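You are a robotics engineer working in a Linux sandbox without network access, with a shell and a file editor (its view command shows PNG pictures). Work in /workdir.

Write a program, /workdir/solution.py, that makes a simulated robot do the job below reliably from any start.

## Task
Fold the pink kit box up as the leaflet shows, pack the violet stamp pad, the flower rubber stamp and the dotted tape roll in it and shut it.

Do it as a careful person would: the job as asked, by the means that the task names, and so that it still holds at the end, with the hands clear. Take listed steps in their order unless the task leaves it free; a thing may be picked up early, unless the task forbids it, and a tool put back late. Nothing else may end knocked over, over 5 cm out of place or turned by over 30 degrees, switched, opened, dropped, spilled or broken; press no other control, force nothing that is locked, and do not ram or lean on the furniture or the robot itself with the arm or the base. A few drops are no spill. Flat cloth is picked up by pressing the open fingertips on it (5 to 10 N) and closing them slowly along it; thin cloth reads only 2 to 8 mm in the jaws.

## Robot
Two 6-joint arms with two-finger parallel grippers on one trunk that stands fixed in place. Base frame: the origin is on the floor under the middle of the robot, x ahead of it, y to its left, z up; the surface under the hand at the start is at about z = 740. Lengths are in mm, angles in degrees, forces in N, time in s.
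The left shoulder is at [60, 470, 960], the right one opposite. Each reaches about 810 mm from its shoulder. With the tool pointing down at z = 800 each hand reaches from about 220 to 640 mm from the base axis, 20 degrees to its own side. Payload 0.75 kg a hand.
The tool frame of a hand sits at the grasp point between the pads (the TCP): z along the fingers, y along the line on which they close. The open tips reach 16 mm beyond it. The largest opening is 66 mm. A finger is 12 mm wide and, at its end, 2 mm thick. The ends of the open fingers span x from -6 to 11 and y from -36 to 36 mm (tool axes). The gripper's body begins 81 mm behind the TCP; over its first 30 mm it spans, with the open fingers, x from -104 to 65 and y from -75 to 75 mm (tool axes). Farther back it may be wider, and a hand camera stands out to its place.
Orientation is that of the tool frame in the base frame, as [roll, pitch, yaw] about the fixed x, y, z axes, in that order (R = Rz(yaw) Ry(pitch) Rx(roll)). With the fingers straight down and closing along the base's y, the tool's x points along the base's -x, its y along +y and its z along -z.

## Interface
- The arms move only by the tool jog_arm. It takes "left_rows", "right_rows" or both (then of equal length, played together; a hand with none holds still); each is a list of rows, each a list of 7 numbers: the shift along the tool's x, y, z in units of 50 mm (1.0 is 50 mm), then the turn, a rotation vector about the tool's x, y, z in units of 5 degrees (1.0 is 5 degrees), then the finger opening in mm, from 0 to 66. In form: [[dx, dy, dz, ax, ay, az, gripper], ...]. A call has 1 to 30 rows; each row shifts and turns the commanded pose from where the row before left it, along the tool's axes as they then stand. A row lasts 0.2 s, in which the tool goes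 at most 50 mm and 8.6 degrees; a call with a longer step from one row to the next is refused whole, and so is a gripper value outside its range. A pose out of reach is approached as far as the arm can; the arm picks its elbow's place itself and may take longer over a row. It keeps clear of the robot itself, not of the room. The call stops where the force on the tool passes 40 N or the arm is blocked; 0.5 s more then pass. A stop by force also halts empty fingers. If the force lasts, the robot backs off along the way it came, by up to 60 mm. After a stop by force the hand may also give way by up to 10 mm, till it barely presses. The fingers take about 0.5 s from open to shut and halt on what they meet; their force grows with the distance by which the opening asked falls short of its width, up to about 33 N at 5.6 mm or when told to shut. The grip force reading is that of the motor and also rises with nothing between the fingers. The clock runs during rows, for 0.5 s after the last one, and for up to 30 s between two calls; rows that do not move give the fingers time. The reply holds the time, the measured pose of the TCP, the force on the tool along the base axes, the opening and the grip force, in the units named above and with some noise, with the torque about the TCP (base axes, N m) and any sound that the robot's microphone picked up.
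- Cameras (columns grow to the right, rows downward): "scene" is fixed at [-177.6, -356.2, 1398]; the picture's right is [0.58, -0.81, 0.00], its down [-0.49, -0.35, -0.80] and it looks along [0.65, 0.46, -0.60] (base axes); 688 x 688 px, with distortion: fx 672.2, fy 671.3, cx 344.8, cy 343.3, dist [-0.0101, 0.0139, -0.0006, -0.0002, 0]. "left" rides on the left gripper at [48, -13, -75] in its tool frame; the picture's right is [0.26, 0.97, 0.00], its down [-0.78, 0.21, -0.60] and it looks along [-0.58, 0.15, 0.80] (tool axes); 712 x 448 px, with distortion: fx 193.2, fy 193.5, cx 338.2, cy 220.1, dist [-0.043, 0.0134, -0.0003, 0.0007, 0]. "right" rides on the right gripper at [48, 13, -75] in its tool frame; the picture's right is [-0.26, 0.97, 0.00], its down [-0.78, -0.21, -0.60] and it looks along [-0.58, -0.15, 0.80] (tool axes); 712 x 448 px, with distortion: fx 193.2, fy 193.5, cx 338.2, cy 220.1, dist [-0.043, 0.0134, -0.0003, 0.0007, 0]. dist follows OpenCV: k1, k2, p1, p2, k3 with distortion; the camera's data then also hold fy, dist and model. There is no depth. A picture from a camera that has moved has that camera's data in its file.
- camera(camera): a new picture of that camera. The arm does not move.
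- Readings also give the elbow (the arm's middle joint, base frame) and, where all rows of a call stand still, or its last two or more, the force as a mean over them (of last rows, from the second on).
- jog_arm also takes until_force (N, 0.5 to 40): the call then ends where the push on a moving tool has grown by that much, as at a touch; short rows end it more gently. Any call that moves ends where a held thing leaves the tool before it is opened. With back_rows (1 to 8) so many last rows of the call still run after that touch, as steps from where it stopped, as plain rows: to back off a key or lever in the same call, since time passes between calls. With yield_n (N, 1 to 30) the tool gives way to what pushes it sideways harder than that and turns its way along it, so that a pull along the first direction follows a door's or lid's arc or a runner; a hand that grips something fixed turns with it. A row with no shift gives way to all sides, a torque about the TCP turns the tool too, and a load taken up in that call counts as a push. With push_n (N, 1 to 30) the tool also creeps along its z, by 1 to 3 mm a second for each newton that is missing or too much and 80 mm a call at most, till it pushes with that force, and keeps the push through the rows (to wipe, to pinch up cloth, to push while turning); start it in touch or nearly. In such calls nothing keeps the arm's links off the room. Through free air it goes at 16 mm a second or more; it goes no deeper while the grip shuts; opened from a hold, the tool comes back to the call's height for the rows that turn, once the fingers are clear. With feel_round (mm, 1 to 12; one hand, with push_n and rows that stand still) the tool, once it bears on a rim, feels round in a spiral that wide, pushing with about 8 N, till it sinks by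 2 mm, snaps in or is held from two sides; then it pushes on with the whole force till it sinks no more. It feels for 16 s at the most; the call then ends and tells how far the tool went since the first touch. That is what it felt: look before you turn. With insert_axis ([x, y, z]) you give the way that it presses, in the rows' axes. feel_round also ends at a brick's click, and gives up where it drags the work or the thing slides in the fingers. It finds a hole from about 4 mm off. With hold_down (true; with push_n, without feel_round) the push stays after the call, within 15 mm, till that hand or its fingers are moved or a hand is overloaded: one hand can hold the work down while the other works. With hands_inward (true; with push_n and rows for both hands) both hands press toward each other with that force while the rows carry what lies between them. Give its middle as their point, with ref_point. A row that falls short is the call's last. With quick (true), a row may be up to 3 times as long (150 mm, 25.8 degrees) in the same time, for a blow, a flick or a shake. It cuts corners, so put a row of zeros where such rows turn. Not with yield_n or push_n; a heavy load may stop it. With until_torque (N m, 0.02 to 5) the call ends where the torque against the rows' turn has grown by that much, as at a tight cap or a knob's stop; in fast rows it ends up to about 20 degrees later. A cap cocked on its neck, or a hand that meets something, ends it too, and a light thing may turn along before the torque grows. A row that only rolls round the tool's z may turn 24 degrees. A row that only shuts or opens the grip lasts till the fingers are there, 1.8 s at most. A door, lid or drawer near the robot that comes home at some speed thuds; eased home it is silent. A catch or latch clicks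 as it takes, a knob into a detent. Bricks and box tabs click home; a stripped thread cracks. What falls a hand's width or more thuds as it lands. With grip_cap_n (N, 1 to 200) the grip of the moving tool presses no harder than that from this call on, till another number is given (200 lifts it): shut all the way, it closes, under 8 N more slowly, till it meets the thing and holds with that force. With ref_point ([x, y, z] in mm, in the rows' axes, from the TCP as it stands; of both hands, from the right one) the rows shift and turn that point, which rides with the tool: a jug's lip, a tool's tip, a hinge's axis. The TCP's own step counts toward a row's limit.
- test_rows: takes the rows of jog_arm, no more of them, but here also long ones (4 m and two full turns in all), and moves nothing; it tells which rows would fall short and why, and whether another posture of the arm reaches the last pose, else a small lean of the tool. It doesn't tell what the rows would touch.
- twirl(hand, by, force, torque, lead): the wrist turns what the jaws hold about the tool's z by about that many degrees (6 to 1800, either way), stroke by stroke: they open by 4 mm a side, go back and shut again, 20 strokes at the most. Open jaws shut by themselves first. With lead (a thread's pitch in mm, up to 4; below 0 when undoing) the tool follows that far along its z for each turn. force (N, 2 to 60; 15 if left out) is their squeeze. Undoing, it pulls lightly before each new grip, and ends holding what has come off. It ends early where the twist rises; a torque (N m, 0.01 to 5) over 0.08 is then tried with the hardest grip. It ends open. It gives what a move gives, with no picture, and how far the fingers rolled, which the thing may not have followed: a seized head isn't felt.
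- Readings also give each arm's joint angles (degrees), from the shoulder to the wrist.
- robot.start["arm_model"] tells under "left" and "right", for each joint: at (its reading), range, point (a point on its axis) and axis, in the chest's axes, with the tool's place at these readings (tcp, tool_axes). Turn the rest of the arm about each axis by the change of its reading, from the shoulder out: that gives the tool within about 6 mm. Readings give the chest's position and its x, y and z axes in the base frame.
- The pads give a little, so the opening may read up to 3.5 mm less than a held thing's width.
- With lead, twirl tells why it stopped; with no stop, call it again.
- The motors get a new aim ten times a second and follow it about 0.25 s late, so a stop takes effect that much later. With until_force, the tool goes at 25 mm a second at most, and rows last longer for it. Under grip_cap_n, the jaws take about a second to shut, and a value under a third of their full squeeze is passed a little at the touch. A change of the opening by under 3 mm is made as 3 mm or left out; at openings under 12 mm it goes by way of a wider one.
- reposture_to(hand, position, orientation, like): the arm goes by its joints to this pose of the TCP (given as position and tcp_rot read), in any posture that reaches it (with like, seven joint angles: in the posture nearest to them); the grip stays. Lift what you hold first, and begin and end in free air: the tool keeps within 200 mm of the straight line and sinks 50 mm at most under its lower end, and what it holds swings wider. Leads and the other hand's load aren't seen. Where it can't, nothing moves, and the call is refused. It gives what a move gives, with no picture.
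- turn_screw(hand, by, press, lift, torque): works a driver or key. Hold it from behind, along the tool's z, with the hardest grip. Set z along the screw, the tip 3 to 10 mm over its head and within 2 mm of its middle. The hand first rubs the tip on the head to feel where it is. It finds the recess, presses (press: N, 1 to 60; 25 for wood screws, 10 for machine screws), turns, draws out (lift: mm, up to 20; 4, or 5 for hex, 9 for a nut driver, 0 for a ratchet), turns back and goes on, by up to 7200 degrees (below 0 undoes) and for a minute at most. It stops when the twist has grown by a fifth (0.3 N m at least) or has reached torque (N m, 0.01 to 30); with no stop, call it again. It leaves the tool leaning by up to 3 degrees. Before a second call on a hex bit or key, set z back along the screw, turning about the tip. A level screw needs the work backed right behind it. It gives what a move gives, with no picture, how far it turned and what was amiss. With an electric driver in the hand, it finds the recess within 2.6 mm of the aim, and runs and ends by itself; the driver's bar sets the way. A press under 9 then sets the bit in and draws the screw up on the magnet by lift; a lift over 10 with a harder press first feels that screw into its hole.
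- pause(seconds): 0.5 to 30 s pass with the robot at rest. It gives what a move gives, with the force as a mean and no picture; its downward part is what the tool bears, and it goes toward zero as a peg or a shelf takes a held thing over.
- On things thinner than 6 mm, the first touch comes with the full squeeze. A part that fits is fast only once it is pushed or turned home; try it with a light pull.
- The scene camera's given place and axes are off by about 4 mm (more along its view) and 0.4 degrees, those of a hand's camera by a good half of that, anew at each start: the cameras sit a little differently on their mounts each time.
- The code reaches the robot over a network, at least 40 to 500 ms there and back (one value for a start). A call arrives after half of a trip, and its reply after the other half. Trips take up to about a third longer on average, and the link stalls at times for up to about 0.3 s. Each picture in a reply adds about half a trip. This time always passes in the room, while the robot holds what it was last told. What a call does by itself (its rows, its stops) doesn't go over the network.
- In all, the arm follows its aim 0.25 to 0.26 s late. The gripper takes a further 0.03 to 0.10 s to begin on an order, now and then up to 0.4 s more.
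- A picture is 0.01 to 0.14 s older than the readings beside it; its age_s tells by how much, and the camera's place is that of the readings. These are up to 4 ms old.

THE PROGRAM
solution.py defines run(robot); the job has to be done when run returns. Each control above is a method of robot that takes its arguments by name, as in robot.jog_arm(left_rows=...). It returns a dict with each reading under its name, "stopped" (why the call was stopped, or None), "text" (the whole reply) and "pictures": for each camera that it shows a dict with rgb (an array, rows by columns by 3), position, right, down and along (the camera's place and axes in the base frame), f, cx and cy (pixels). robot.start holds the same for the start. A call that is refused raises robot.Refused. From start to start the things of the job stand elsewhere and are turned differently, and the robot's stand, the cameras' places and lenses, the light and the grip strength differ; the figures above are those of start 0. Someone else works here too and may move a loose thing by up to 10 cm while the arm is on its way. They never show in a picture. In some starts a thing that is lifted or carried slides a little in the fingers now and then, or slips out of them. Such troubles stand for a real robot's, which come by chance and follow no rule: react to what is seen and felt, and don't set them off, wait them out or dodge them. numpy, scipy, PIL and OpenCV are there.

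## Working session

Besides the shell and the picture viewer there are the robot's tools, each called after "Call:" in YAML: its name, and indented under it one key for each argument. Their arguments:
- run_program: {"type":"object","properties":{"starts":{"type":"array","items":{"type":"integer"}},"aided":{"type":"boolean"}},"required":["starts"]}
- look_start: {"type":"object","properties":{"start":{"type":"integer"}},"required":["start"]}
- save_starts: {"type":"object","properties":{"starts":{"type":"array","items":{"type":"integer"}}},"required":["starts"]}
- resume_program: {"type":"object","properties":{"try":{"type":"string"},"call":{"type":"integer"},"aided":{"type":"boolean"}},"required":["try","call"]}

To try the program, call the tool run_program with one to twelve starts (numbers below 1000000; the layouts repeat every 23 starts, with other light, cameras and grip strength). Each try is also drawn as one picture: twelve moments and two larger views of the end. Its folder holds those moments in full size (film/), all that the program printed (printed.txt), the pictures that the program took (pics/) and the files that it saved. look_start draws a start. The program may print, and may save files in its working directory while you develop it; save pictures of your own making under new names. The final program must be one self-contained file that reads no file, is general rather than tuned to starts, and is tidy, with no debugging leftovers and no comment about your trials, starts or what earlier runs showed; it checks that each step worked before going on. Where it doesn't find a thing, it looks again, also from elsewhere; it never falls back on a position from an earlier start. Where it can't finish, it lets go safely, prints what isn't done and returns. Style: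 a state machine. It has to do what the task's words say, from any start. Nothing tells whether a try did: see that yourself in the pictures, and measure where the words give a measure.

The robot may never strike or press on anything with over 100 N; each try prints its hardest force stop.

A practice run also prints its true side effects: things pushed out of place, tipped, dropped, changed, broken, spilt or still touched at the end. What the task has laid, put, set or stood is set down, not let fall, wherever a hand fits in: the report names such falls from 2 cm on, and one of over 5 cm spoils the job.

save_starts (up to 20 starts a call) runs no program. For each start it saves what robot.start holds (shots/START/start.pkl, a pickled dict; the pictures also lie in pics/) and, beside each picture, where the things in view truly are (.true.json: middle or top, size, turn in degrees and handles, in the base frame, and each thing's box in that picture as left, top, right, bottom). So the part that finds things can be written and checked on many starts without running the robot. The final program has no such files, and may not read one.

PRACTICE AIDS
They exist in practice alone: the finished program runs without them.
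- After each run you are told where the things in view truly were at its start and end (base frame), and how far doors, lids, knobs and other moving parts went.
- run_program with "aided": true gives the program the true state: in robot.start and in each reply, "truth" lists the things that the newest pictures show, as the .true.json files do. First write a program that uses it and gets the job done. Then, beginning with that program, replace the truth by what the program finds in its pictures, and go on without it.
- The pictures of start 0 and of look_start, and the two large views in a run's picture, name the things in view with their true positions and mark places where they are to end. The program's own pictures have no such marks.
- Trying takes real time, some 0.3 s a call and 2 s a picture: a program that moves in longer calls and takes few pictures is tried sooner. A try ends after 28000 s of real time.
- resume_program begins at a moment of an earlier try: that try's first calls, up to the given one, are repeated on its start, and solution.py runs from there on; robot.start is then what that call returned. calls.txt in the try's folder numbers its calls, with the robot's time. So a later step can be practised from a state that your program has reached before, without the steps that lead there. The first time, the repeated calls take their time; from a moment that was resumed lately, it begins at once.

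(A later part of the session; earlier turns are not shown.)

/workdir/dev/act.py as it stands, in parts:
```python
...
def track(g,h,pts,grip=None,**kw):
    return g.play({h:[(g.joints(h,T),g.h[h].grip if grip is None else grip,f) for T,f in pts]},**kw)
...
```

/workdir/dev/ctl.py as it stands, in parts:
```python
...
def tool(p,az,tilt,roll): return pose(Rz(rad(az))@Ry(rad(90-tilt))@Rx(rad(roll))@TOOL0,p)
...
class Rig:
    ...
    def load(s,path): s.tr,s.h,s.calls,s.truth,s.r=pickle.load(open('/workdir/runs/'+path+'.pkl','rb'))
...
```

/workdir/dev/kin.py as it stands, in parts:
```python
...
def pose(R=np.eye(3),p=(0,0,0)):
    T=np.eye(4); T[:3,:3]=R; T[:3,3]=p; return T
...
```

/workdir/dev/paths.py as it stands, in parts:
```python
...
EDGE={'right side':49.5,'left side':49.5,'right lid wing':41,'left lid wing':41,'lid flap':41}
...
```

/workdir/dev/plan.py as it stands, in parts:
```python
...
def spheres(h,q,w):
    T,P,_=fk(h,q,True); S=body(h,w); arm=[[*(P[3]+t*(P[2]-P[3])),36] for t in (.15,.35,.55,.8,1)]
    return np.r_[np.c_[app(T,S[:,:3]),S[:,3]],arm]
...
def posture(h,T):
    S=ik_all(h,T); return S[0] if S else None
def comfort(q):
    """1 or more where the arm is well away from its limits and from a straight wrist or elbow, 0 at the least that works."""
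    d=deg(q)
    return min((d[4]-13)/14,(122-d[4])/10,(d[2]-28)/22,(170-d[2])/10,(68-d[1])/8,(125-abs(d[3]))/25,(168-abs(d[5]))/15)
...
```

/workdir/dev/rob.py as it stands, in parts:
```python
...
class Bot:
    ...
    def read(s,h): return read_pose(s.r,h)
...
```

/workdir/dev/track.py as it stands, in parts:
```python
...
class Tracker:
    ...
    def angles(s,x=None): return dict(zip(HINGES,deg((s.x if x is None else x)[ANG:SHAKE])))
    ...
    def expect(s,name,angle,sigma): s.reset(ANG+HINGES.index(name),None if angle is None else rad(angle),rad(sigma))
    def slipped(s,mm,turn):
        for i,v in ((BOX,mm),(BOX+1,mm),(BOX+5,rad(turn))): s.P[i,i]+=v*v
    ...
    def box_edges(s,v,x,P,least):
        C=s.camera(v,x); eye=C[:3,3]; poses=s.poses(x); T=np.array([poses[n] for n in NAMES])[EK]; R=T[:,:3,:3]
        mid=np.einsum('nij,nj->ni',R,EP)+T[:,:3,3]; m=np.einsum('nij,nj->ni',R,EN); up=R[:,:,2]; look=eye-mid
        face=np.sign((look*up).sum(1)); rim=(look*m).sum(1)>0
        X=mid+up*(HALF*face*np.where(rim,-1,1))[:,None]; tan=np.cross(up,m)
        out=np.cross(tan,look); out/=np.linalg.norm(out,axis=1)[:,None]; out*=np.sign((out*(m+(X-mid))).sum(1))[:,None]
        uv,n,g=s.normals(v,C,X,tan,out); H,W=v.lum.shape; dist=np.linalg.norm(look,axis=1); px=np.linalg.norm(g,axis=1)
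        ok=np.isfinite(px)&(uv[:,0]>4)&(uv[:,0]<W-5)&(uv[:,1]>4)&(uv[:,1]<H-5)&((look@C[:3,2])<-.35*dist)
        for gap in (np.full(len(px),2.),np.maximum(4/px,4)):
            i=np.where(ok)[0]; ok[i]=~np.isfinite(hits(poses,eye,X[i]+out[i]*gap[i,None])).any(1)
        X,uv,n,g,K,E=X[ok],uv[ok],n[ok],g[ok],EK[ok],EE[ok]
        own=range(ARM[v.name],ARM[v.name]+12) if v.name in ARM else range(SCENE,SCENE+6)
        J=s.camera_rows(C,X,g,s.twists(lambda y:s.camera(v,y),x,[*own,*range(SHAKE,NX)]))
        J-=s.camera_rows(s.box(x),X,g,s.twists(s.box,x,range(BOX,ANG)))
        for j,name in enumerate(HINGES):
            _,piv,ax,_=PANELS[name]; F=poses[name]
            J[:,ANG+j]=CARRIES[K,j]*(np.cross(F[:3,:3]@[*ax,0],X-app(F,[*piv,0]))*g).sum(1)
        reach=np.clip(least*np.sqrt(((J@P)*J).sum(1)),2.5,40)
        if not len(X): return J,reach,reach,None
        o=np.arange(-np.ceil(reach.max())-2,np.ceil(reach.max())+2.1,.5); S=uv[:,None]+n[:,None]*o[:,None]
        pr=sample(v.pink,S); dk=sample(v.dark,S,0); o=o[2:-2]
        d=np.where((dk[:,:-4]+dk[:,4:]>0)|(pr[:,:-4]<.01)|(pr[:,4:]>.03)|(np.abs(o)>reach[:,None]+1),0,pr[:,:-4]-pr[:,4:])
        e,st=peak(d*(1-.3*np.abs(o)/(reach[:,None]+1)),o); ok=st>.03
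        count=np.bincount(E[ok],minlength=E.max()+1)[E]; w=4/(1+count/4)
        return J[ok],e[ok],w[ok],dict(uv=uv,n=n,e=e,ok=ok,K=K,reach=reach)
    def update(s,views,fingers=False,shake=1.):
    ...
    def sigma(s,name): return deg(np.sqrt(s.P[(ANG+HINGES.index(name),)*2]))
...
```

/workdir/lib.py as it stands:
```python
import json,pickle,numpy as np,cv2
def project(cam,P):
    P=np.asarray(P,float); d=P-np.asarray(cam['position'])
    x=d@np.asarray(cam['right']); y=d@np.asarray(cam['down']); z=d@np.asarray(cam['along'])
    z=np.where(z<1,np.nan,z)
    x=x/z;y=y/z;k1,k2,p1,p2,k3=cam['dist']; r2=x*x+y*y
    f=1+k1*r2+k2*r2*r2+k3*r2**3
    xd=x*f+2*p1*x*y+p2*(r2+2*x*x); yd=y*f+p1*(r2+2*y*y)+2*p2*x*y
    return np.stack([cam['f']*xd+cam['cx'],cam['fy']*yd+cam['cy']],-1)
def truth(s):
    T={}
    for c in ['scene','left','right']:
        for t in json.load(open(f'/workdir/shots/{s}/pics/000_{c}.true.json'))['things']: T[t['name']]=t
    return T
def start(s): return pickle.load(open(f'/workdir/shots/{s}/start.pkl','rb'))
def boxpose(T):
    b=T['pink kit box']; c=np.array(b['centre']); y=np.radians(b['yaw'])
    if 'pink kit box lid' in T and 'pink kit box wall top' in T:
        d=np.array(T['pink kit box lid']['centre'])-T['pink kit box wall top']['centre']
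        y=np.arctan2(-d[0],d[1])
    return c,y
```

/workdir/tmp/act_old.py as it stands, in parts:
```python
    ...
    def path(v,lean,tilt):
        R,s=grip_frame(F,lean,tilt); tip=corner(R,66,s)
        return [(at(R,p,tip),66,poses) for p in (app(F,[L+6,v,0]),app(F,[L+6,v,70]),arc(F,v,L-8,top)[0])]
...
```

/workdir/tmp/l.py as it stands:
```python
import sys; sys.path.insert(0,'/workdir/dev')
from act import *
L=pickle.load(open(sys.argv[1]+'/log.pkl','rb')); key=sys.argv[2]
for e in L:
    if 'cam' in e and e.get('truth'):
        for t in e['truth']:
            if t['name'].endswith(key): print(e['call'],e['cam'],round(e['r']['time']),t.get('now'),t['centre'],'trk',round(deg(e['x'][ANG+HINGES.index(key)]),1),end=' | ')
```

Call:
resume_program:
  try: "044_start4"
  call: 524
  aided: true

```text
start 4: the program ran to its end; ended at 1670 s after 109 calls; force stops 0; side effects: none; picture: runs/045_start4/film.png
truly, at the start (base frame, mm): pink kit box middle [392.0, 9.0, 741.0], turned -3.0 degrees; violet stamp pad middle [444.0, -259.0, 748.0], turned 48.0 degrees; pink kit box inside top [392.0, 10.0, 743.0], turned -3.0 degrees; flower rubber stamp middle [455.0, -347.0, 749.0], turned 93.0 degrees; dotted tape roll middle [534.0, -282.0, 749.0], turned 161.0 degrees; pink kit box inner wall middle [385.0, -143.0, 741.0], turned to -0.0 degrees (shut 90.0, open 0.0); pink kit box left side middle [276.0, 14.0, 741.0], turned to 0.0 degrees (shut 90.0, open 0.0); pink kit box back wall middle [396.0, 105.0, 741.0], turned to -0.0 degrees (shut 90.0, open 0.0); pink kit box wall top middle [387.0, -115.0, 741.0], turned to -0.0 degrees (shut 90.0, open 0.0); pink kit box left back ear middle [280.0, 109.0, 741.0], turned to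 0.0 degrees (shut 90.0, open 0.0); pink kit box front wall middle [388.0, -87.0, 741.0], turned to -0.0 degrees (shut 90.0, open 0.0); pink kit box left front ear middle [272.0, -84.0, 741.0], turned to -0.0 degrees (shut 90.0, open 0.0); pink kit box right side middle [508.0, 4.0, 741.0], turned to 0.0 degrees (shut 90.0, open 0.0); pink kit box right back ear middle [512.0, 99.0, 741.0], turned to 0.0 degrees (shut 90.0, open 0.0); pink kit box lid middle [400.0, 196.0, 741.0], turned to -0.0 degrees (shut 90.0, open 0.0); pink kit box left lid wing middle [295.0, 203.0, 741.0], turned to 0.0 degrees (shut 90.0, open 0.0)
truly, at the end (base frame, mm): pink kit box middle [390.0, -107.0, 741.0], turned -1.0 degrees; violet stamp pad middle [443.0, -268.0, 748.0], turned 47.0 degrees; pink kit box inside top [390.0, -105.0, 743.0], turned -1.0 degrees; flower rubber stamp middle [455.0, -347.0, 749.0], turned 93.0 degrees; dotted tape roll middle [534.0, -282.0, 749.0], turned 161.0 degrees; red swatch pad middle [295.0, 530.0, 752.0], turned -90.0 degrees; spine bar middle [351.0, 530.0, 751.0], turned -90.0 degrees; purple swatch pad middle [419.0, 530.0, 752.0], turned -90.0 degrees; slatted paper rest middle [410.0, 530.0, 744.0], turned -90.0 degrees; pink kit box wall top middle [389.0, -175.0, 791.0], turned to 88.6 degrees (shut 90.0, open 0.0); pink kit box lid flap middle [389.0, -166.0, 791.0], turned to 92.0 degrees (shut 90.0, open 0.0); pink kit box front wall middle [389.0, -178.0, 766.0], turned to 89.4 degrees (shut 90.0, open 0.0); pink kit box inner wall middle [389.0, -171.0, 767.0], turned to 90.5 degrees (shut 90.0, open 0.0); orange swatch pad middle [497.0, 530.0, 752.0], turned -90.0 degrees; pink kit box left lid wing middle [303.0, -103.0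, 783.0], turned to 89.2 degrees (shut 90.0, open 0.0); pink kit box left side middle [298.0, -105.0, 766.0], turned to 89.7 degrees (shut 90.0, open 0.0)
truly, parts that move: pink kit box inner wall turns from 90 (shut) to 0 (open) degrees: -0 at the start, -0 to 98.6 on the way, 90.5 at the end; pink kit box left side turns from 90 (shut) to 0 (open) degrees: 0 at the start, 0 to 89.9 on the way, 89.7 at the end; pink kit box back wall turns from 90 (shut) to 0 (open) degrees: -0 at the start, -0 to 90.5 on the way, 86.7 at the end; pink kit box wall top turns from 90 (shut) to 0 (open) degrees: -0 at the start, -0 to 88.7 on the way, 88.6 at the end; pink kit box left back ear turns from 90 (shut) to 0 (open) degrees: 0 at the start, 0 to 90.1 on the way, 90.1 at the end; pink kit box front wall turns from 90 (shut) to 0 (open) degrees: -0 at the start, -0 to 89.8 on the way, 89.4 at the end; pink kit box left front ear turns from 90 (shut) to 0 (open) degrees: -0 at the start, -0 to 89.6 on the way, 89.6 at the end; pink kit box right side turns from 90 (shut) to 0 (open) degrees: 0 at the start, 0 to 91.6 on the way, 89.5 at the end
81.17181158607526
  plan hold right (0, np.int64(30), 20, 180) 0.99
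  swept right lid wing 81 143.3 85.8
MARK wings call 548 time 1447.3
  plan hold right (3, np.int64(0), 10, 0) 1.0
  back 3.0 [-0.   9.7 -4. ] {'lf': 90, 'llw': 90, 'l': 2, 'rlw': 86, 'bw': 40} [390, -103, 741] -1.0 
   back 15.689133059675719 0.21384493176936295 16.5
  rate 1.06 55.79442367405534
  lid (90, 8) [ 0.8  5.6 -6.9] {'lf': 90, 'llw': 89, 'l': 6, 'rlw': 86, 'bw': 88} [390, -104, 741] -1.0 
  lid (35, 0) [-1.4 -0.1  0.4] {'lf': 88, 'llw': 89, 'l': 1, 'rlw': 86, 'bw': 45} [390, -104, 741] -1.0 
MARK back call 585 time 1564.6
  steady 0.8 [ 2.8  0.1 -1. ] 3.4
  rate 1.06 78.26687653335735
  lid (90, 50) [ -1.1   3.3 -10.7] {'lf': 88, 'llw': 89, 'l': 54, 'rlw': 87, 'bw': 90} [390, -104, 743] -1.0 1
  lid (90, 60) [ 1.6  3.7 -8. ] {'lf': 96, 'llw': 89, 'l': 63, 'rlw': 87, 'bw': 90} [390, -104, 744] -1.0 2
  lid (90, 66) [ 1.6  4.4 -8.7] {'lf': 102, 'llw': 89, 'l': 71, 'rlw': 88, 'bw': 90} [390, -105, 744] -1.0 2
  lid (90, 72) [ -0.1   4.6 -10.8] {'lf': 101, 'llw': 89, 'l': 77, 'rlw': 88, 'bw': 90} [389, -105, 743] -1.0 1
  lid (90, 78) [  0.5   3.9 -10.2] {'lf': 101, 'llw': 89, 'l': 83, 'rlw': 88, 'bw': 90} [389, -105, 742] -1.0 1
MARK tucked call 615 time 1602.6
  lid (90, 90) [ 0.6  3.  -4.7] {'lf': 88, 'llw': 89, 'l': 92, 'rlw': 88, 'bw': 90} [390, -106, 741] -1.0 
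MARK shut call 621 time 1608.2
pressed {'lf': 88, 'llw': 89, 'l': 92, 'rlw': 88, 'bw': 90} [390, -106, 741] -1.0 
free {'lf': 92, 'llw': 89, 'l': 84, 'rlw': 88, 'bw': 87} [390, -107, 741] -1.0 
end {'lf': 92, 'llw': 89, 'l': 84, 'rlw': 88, 'bw': 87} [390, -107, 741] -1.0
```

View /workdir/runs/045_start4/film.png

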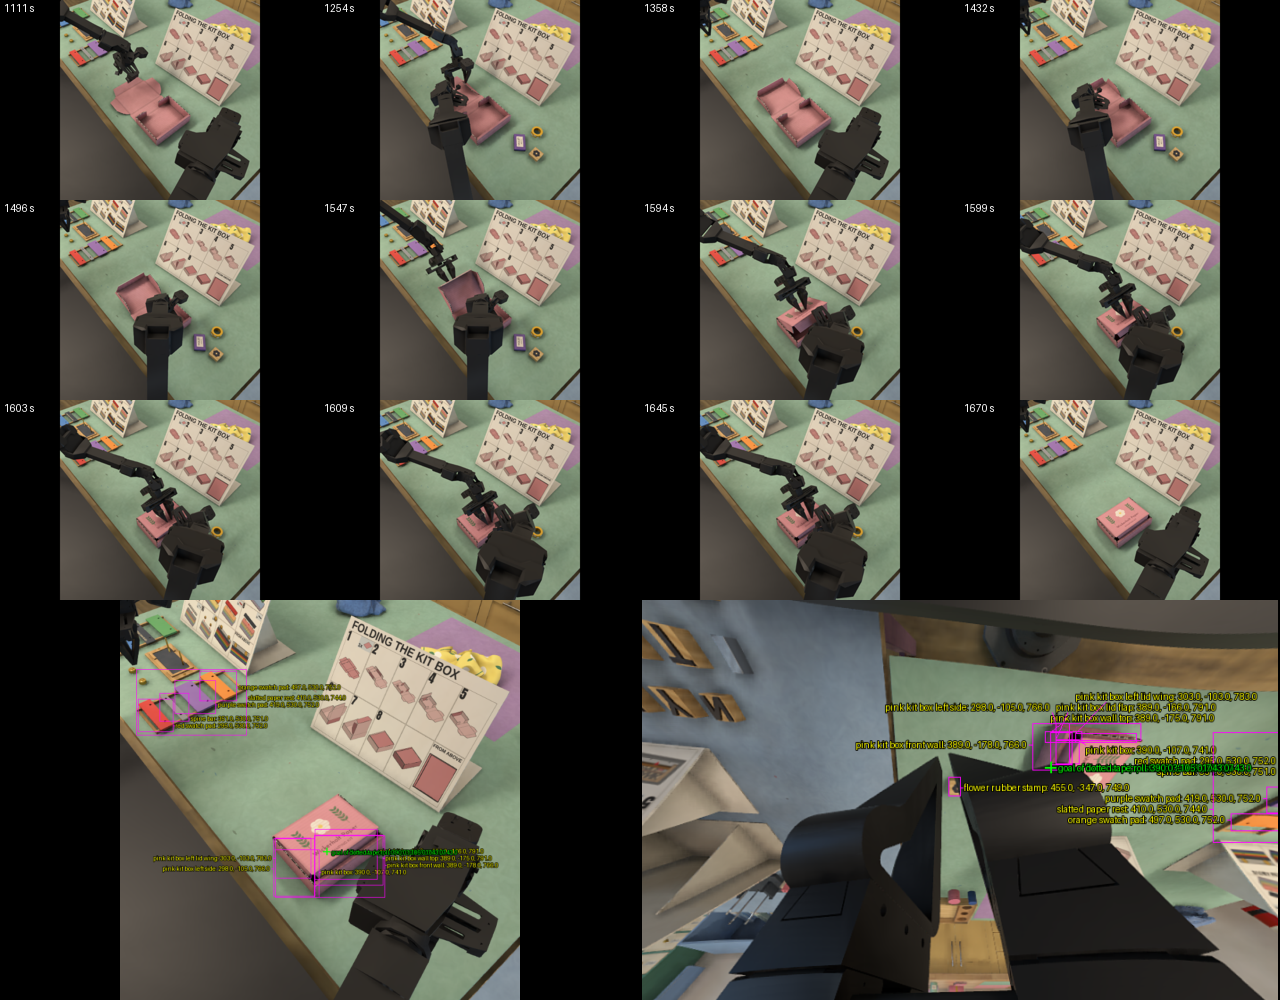

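```bash
cd /workdir; python3 - <<'E'
import cv2,glob
print(glob.glob('runs/045_start4/film/*')[-3:])
E
python3 tmp/l.py runs/045_start4 'box lid' 2>/dev/null | tail -c 10; python3 - <<'E'
import pickle
L=pickle.load(open('/workdir/runs/045_start4/log.pkl','rb'))
for e in L[-14:]:
    if 'cam' in e: print(e['call'],e['cam'],e['r']['time'],{t['name'][13:]:(t.get('now'),t['centre']) for t in e['truth'] if t['name'][13:] in('lid','lid flap','back wall')})
    elif 'heard' in e['r']['text']: print(e['r']['text'])
E
```

```text
['runs/045_start4/film/06_1594s.png', 'runs/045_start4/film/02_1358s.png', 'runs/045_start4/film/08_1603s.png']
619 left 1608.2 {'lid': (92.3, [390.0, -101.0, 787.0]), 'lid flap': (88.2, [389.0, -167.0, 764.0]), 'back wall': (90.5, [391.0, -34.0, 766.0])}
620 scene 1608.2 {'lid': (92.3, [390.0, -101.0, 787.0]), 'lid flap': (88.2, [389.0, -167.0, 764.0]), 'back wall': (90.5, [391.0, -35.0, 766.0])}
621 right 1608.2 {'lid': (92.3, [390.0, -101.0, 787.0]), 'lid flap': (88.2, [389.0, -167.0, 764.0]), 'back wall': (90.5, [391.0, -35.0, 766.0])}
624 scene 1641.3 {'lid': (92.4, [390.0, -102.0, 787.0]), 'lid flap': (88.0, [389.0, -168.0, 764.0]), 'back wall': (90.5, [391.0, -35.0, 766.0])}
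627 scene 1645.0 {'lid': (84.5, [390.0, -98.0, 801.0]), 'lid flap': (92.0, [389.0, -166.0, 791.0]), 'back wall': (86.7, [391.0, -34.0, 766.0])}
633 scene 1669.6 {'lid flap': (92.0, [389.0, -166.0, 791.0])}
```

```bash
cd /workdir; cat > tmp/c.py <<'E'
import sys; sys.path.insert(0,'/workdir'); sys.path.insert(0,'/workdir/dev')
import lib,collections
from act import *
names=collections.Counter(); S=collections.defaultdict(list); crops=[]
for s in range(40):
    T=lib.truth(s); st=lib.start(s); c,yaw=lib.boxpose(T)
    for n,t in T.items():
        if s<23 and 'kit box' not in n and -450<t.get('centre',t.get('top'))[1]<450 and t.get('centre',t.get('top'))[0]<700: names[n]+=1
    for cam,pic in st['pictures'].items():
        f=cv2.GaussianBlur(pic['rgb'].astype(np.float32),(0,0),.8); H,W=f.shape[:2]
        def col(k,P):
            uv=lib.project(pic,np.array(P,float)); uv=uv[np.isfinite(uv).all(1)]; uv=uv[(uv>2).all(1)&(uv[:,0]<W-3)&(uv[:,1]<H-3)]
            if len(uv)<len(P): return
            v=np.median(f[uv[:,1].astype(int),uv[:,0].astype(int)],0)
            if v.sum()>150 and cam=='scene': S[k].append([(v[0]-v[1])/(v.sum()+20),(v[1]-v[2])/(v.sum()+20),v.sum()/3])
        B=pose(Rz(yaw),c); col('box',app(B,[(x,y,1) for x in(-60,0,60) for y in(-40,0,40,160)])); col('table',app(B,[(x,y,-1) for x in(-60,0,60) for y in(-200,310)]))
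        for n,P in (('violet stamp pad',[(x,y,8) for x in(-30,30) for y in(-10,0,10)]),('flower rubber stamp',[(x,y,10) for x in(-17,17) for y in(-17,17)]),('dotted tape roll',[(19*np.cos(a),19*np.sin(a),9) for a in range(6)])):
            if n in T: col(n,app(pose(Rz(rad(T[n]['yaw'])),T[n]['centre']),P))
    if s in (0,3,7,13,20,26,31,38):
        pic=st['pictures']['scene']; row=[]
        for n in ('violet stamp pad','flower rubber stamp','dotted tape roll'):
            u,v=lib.project(pic,T[n]['centre']).astype(int); im=cv2.copyMakeBorder(pic['rgb'],50,50,50,50,0)[v+5:v+95,u+5:u+95,::-1]; row.append(cv2.resize(im,None,fx=1.6,fy=1.6))
        crops.append(np.vstack(row))
cv2.imwrite('tmp/v.png',np.hstack(crops)); print(names)
np.set_printoptions(precision=3)
for k,v in S.items(): print(k,len(v),np.percentile(v,[0,5,50,95,100],axis=0).T.round(3).tolist())
E
python3 tmp/c.py; python3 -c "import black" 2>&1 | tail -1; python3 -c "import pyflakes" 2>&1 | tail -1; python3 -V
```

```text
Counter({'violet stamp pad': 23, 'flower rubber stamp': 23, 'dotted tape roll': 23})
box 40 [[0.08, 0.091, 0.111, 0.135, 0.14], [-0.012, -0.008, 0.003, 0.029, 0.035], [109.38, 134.615, 158.487, 193.149, 193.835]]
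table 39 [[-0.091, -0.068, -0.052, -0.033, -0.021], [0.04, 0.04, 0.055, 0.08, 0.086], [93.502, 116.116, 145.717, 177.605, 188.191]]
violet stamp pad 39 [[-0.074, -0.05, 0.046, 0.091, 0.108], [-0.18, -0.15, -0.094, 0.048, 0.072], [51.314, 74.96, 121.795, 159.161, 168.772]]
flower rubber stamp 39 [[-0.052, -0.046, 0.006, 0.067, 0.074], [0.016, 0.043, 0.081, 0.119, 0.121], [55.537, 62.457, 134.404, 166.535, 171.904]]
dotted tape roll 40 [[-0.092, -0.052, 0.018, 0.108, 0.127], [0.046, 0.086, 0.191, 0.233, 0.245], [65.848, 92.701, 127.334, 150.978, 167.685]]
ModuleNotFoundError: No module named 'black'
ModuleNotFoundError: No module named 'pyflakes'
Python 3.13.15
```

View /workdir/tmp/v.png

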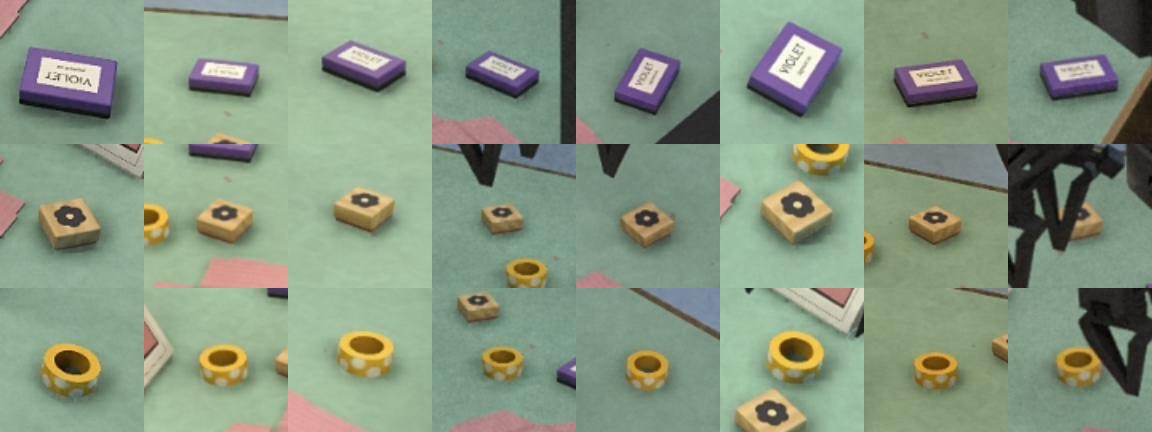

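```bash
cd /workdir; cat > tmp/p.py <<'E'
import sys; sys.path.insert(0,'/workdir'); sys.path.insert(0,'/workdir/dev')
import lib
from act import *
C=[lib.start(s)['pictures']['scene'] for s in range(40)]
P=np.array([c['position'] for c in C]); print(np.round(P[:23]).astype(int).tolist(), np.abs(P[23:]-P[:17]).max(0))
G=np.array([(x,y,750) for x in range(260,640,20) for y in range(-380,400,20)],float)
print('in view', [round(np.mean(((uv:=lib.project(c,G))>0).all(1)&(uv<688).all(1)),2) for c in C[:23]])
def hidden(h,T):
    q=posture(h,T)
    if q is None or comfort(q)<.3: return None
    _,J,_=fk(h,q,True); S=np.r_[spheres(h,q,66),[[*(J[0]+t*(J[2]-J[0])),45] for t in np.linspace(0,1,6)]]; out=[]
    for e in P[:23]:
        d=G-e; d/=np.linalg.norm(d,axis=1)[:,None]; v=S[:,:3]-e; t=d@v.T; out.append(((v*v).sum(1)-t*t<(S[:,3]+8)**2).any(1).mean())
    return np.round(100*np.array([np.mean(out),np.max(out)]))
for h,sg in (('right',-1),('left',1)):
    for p,az in [((280,400),20),((300,470),0),((280,560),-20),((220,640),-45),((140,690),-70),((380,560),-15)]:
        print(h,p,[hidden(h,tool([p[0],sg*p[1],z],-sg*az,0,0)) for z in (920,1020,1080)])
E
python3 tmp/p.py; sed -n 1,40p tmp/o.py
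```

```text
[[-178, -356, 1398], [193, -701, 1349], [-54, -412, 1599], [312, 852, 1375], [68, -474, 1553], [133, 717, 1370], [-360, 1577, 2111], [180, 775, 1356], [287, 746, 1521], [-230, -424, 1866], [-94, -315, 1626], [270, 1035, 1688], [91, -983, 2015], [38, 745, 1338], [74, -39, 1695], [142, 799, 1341], [309, 711, 1365], [334, 668, 1404], [447, 765, 1348], [280, 616, 1526], [-298, 574, 1764], [-203, -387, 1429], [217, 687, 1563]] [ 929.5 2187.4  855.4]
in view [np.float64(0.99), np.float64(1.0), np.float64(1.0), np.float64(1.0), np.float64(1.0), np.float64(1.0), np.float64(1.0), np.float64(1.0), np.float64(1.0), np.float64(1.0), np.float64(1.0), np.float64(1.0), np.float64(1.0), np.float64(1.0), np.float64(1.0), np.float64(1.0), np.float64(1.0), np.float64(1.0), np.float64(1.0), np.float64(0.99), np.float64(1.0), np.float64(1.0), np.float64(1.0)]
right (280, 400) [array([ 5., 61.]), array([ 6., 62.]), array([ 5., 49.])]
right (300, 470) [array([ 4., 66.]), array([ 5., 77.]), array([ 4., 56.])]
right (280, 560) [array([ 2., 32.]), array([ 5., 98.]), array([ 5., 88.])]
right (220, 640) [array([0., 1.]), array([ 1., 28.]), array([  5., 100.])]
right (140, 690) [array([0., 1.]), array([0., 5.]), array([0., 6.])]
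right (380, 560) [array([ 4., 79.]), array([ 4., 67.]), array([ 3., 34.])]
left (280, 400) [array([20., 72.]), array([20., 60.]), array([17., 51.])]
left (300, 470) [array([22., 78.]), array([22., 70.]), array([22., 65.])]
left (280, 560) [array([16., 82.]), array([20., 90.]), array([20., 68.])]
left (220, 640) [array([ 9., 94.]), array([16., 97.]), array([ 17., 100.])]
left (140, 690) [array([ 5., 57.]), array([  8., 100.]), array([10., 81.])]
left (380, 560) [array([21., 77.]), array([24., 93.]), array([24., 91.])]
import sys; sys.path[:0]=['/workdir','/workdir/dev']
from model import *
import lib
ims=[]
for s in map(int,sys.argv[1:]):
    cam=lib.start(s)['pictures']['scene']; C=cam_pose(cam); k=2.6
    ys=np.arange(650,-480,-k); xs=np.arange(800,130,-k); Y,X=np.meshgrid(ys,xs)
    uv=project(cam,C,np.stack([X,Y,0*X+741],-1)).astype(np.float32); im=cv2.remap((255*(cam['rgb'][...,::-1]/255.)**.8).astype(np.uint8),uv[...,0],uv[...,1],cv2.INTER_LINEAR)
    for x in range(200,800,100): r=int((800-x)/k); cv2.line(im,(0,r),(im.shape[1],r),(255,255,0),1) if x in(300,600) else None
    cv2.line(im,(int(650/k),0),(int(650/k),999),(255,255,0),1)
    c,y=lib.boxpose(lib.truth(s)); cv2.putText(im,f'{s}: {c[0]:.0f},{c[1]:.0f},{deg(y):.0f}',(3,14),0,.5,(0,255,255),2); ims.append(im)
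while len(ims)%4: ims.append(0*ims[0])
cv2.imwrite('tmp/v.png',np.vstack([np.hstack(ims[i:i+4]) for i in range(0,len(ims),4)]))
```

```bash
cd /workdir; cat > tmp/b.py <<'E'
import sys,glob,collections; sys.path.insert(0,'/workdir'); sys.path.insert(0,'/workdir/dev')
import track as TK, lib
from act import *
print({lib.truth(s)['pink kit box']['foot_top_z'][0] for s in range(40)},{tuple(lib.truth(s)['pink kit box']['size']) for s in range(40)})
src=open('dev/track.py').read()
for tag,k in (('rim',-1),('half',0),('face',1)):
    ns={}; exec(src.replace('np.where(rim,-1,1)',f'np.where(rim,{k},1)'),ns); out=collections.defaultdict(list); gd=[]
    for run in ('031','033','042','043','044','045'):
        for e in pickle.load(open(f'runs/{run}_start4/log.pkl','rb')):
            if e.get('cam') not in HANDS: continue
            tr=ns['Tracker'](); tr.x=e['x'].copy(); tr.P=e['P'].copy(); tr.slipped(3,1); T={t['name'][13:]:t['now'] for t in e['truth'] if 'now' in t}
            if T.get('back wall',0)>3: continue
            N=[n for n in T if n in EDGE and 5<T[n]<110]
            for n in T: tr.expect(n,T[n],4 if n in N else .3)
            v=ns['View'](e['cam'],e['pic'],e['r']); tr.update([v]); gd.append(v.good)
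            for n in N:
                if tr.sigma(n)<1.2: out[n,T[n]>45].append(tr.angles()[n]-T[n])
    print(tag,np.mean(gd).round(1),{f'{k[0][:9]}{"UP" if k[1] else ""}':(len(v),round(float(np.median(v)),1),round(float(np.std(v)),1)) for k,v in sorted(out.items())})
E
python3 tmp/b.py 2>&1 | tail -5; python3 - <<'E'
import cv2,numpy as np,glob
a=cv2.imread(sorted(glob.glob('/workdir/runs/045_start4/pics/*left.png'))[3]); b=cv2.imread(sorted(glob.glob('/workdir/runs/045_start4/pics/*left.png'))[4])
cv2.imwrite('/workdir/tmp/v.png',(255*(np.hstack([a,b])/255.)**.7).astype(np.uint8))
E
```

```text
{740.0} {(183.0, 143.0, 3.0)}
rim 120.2 {'left lid ': (3, 0.5, 0.1), 'left lid UP': (5, 2.1, 1.2), 'left side': (2, -0.4, 0.2), 'left sideUP': (18, 0.2, 2.6), 'lid flap': (8, 1.0, 0.6), 'lid flapUP': (4, -0.5, 0.2), 'right lid': (12, -0.5, 0.4), 'right lidUP': (14, 0.9, 0.9), 'right sidUP': (27, 1.5, 2.0)}
half 120.1 {'left lid ': (3, 0.1, 0.2), 'left lid UP': (6, 0.2, 1.8), 'left side': (2, -0.5, 0.9), 'left sideUP': (16, -0.6, 1.6), 'lid flap': (10, 1.1, 0.7), 'lid flapUP': (5, -0.2, 1.1), 'right lid': (13, -0.5, 0.5), 'right lidUP': (14, -0.2, 1.0), 'right sid': (1, 0.3, 0.0), 'right sidUP': (29, -0.2, 1.4)}
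face 116.5 {'left lid ': (3, 0.1, 0.1), 'left lid UP': (11, -3.9, 2.6), 'left side': (2, -0.5, 1.2), 'left sideUP': (19, -1.4, 1.9), 'lid flap': (9, 1.0, 0.2), 'lid flapUP': (6, -4.3, 3.2), 'right lid': (13, -0.6, 0.5), 'right lidUP': (3, -2.2, 0.5), 'right sidUP': (23, -1.2, 1.1)}
```

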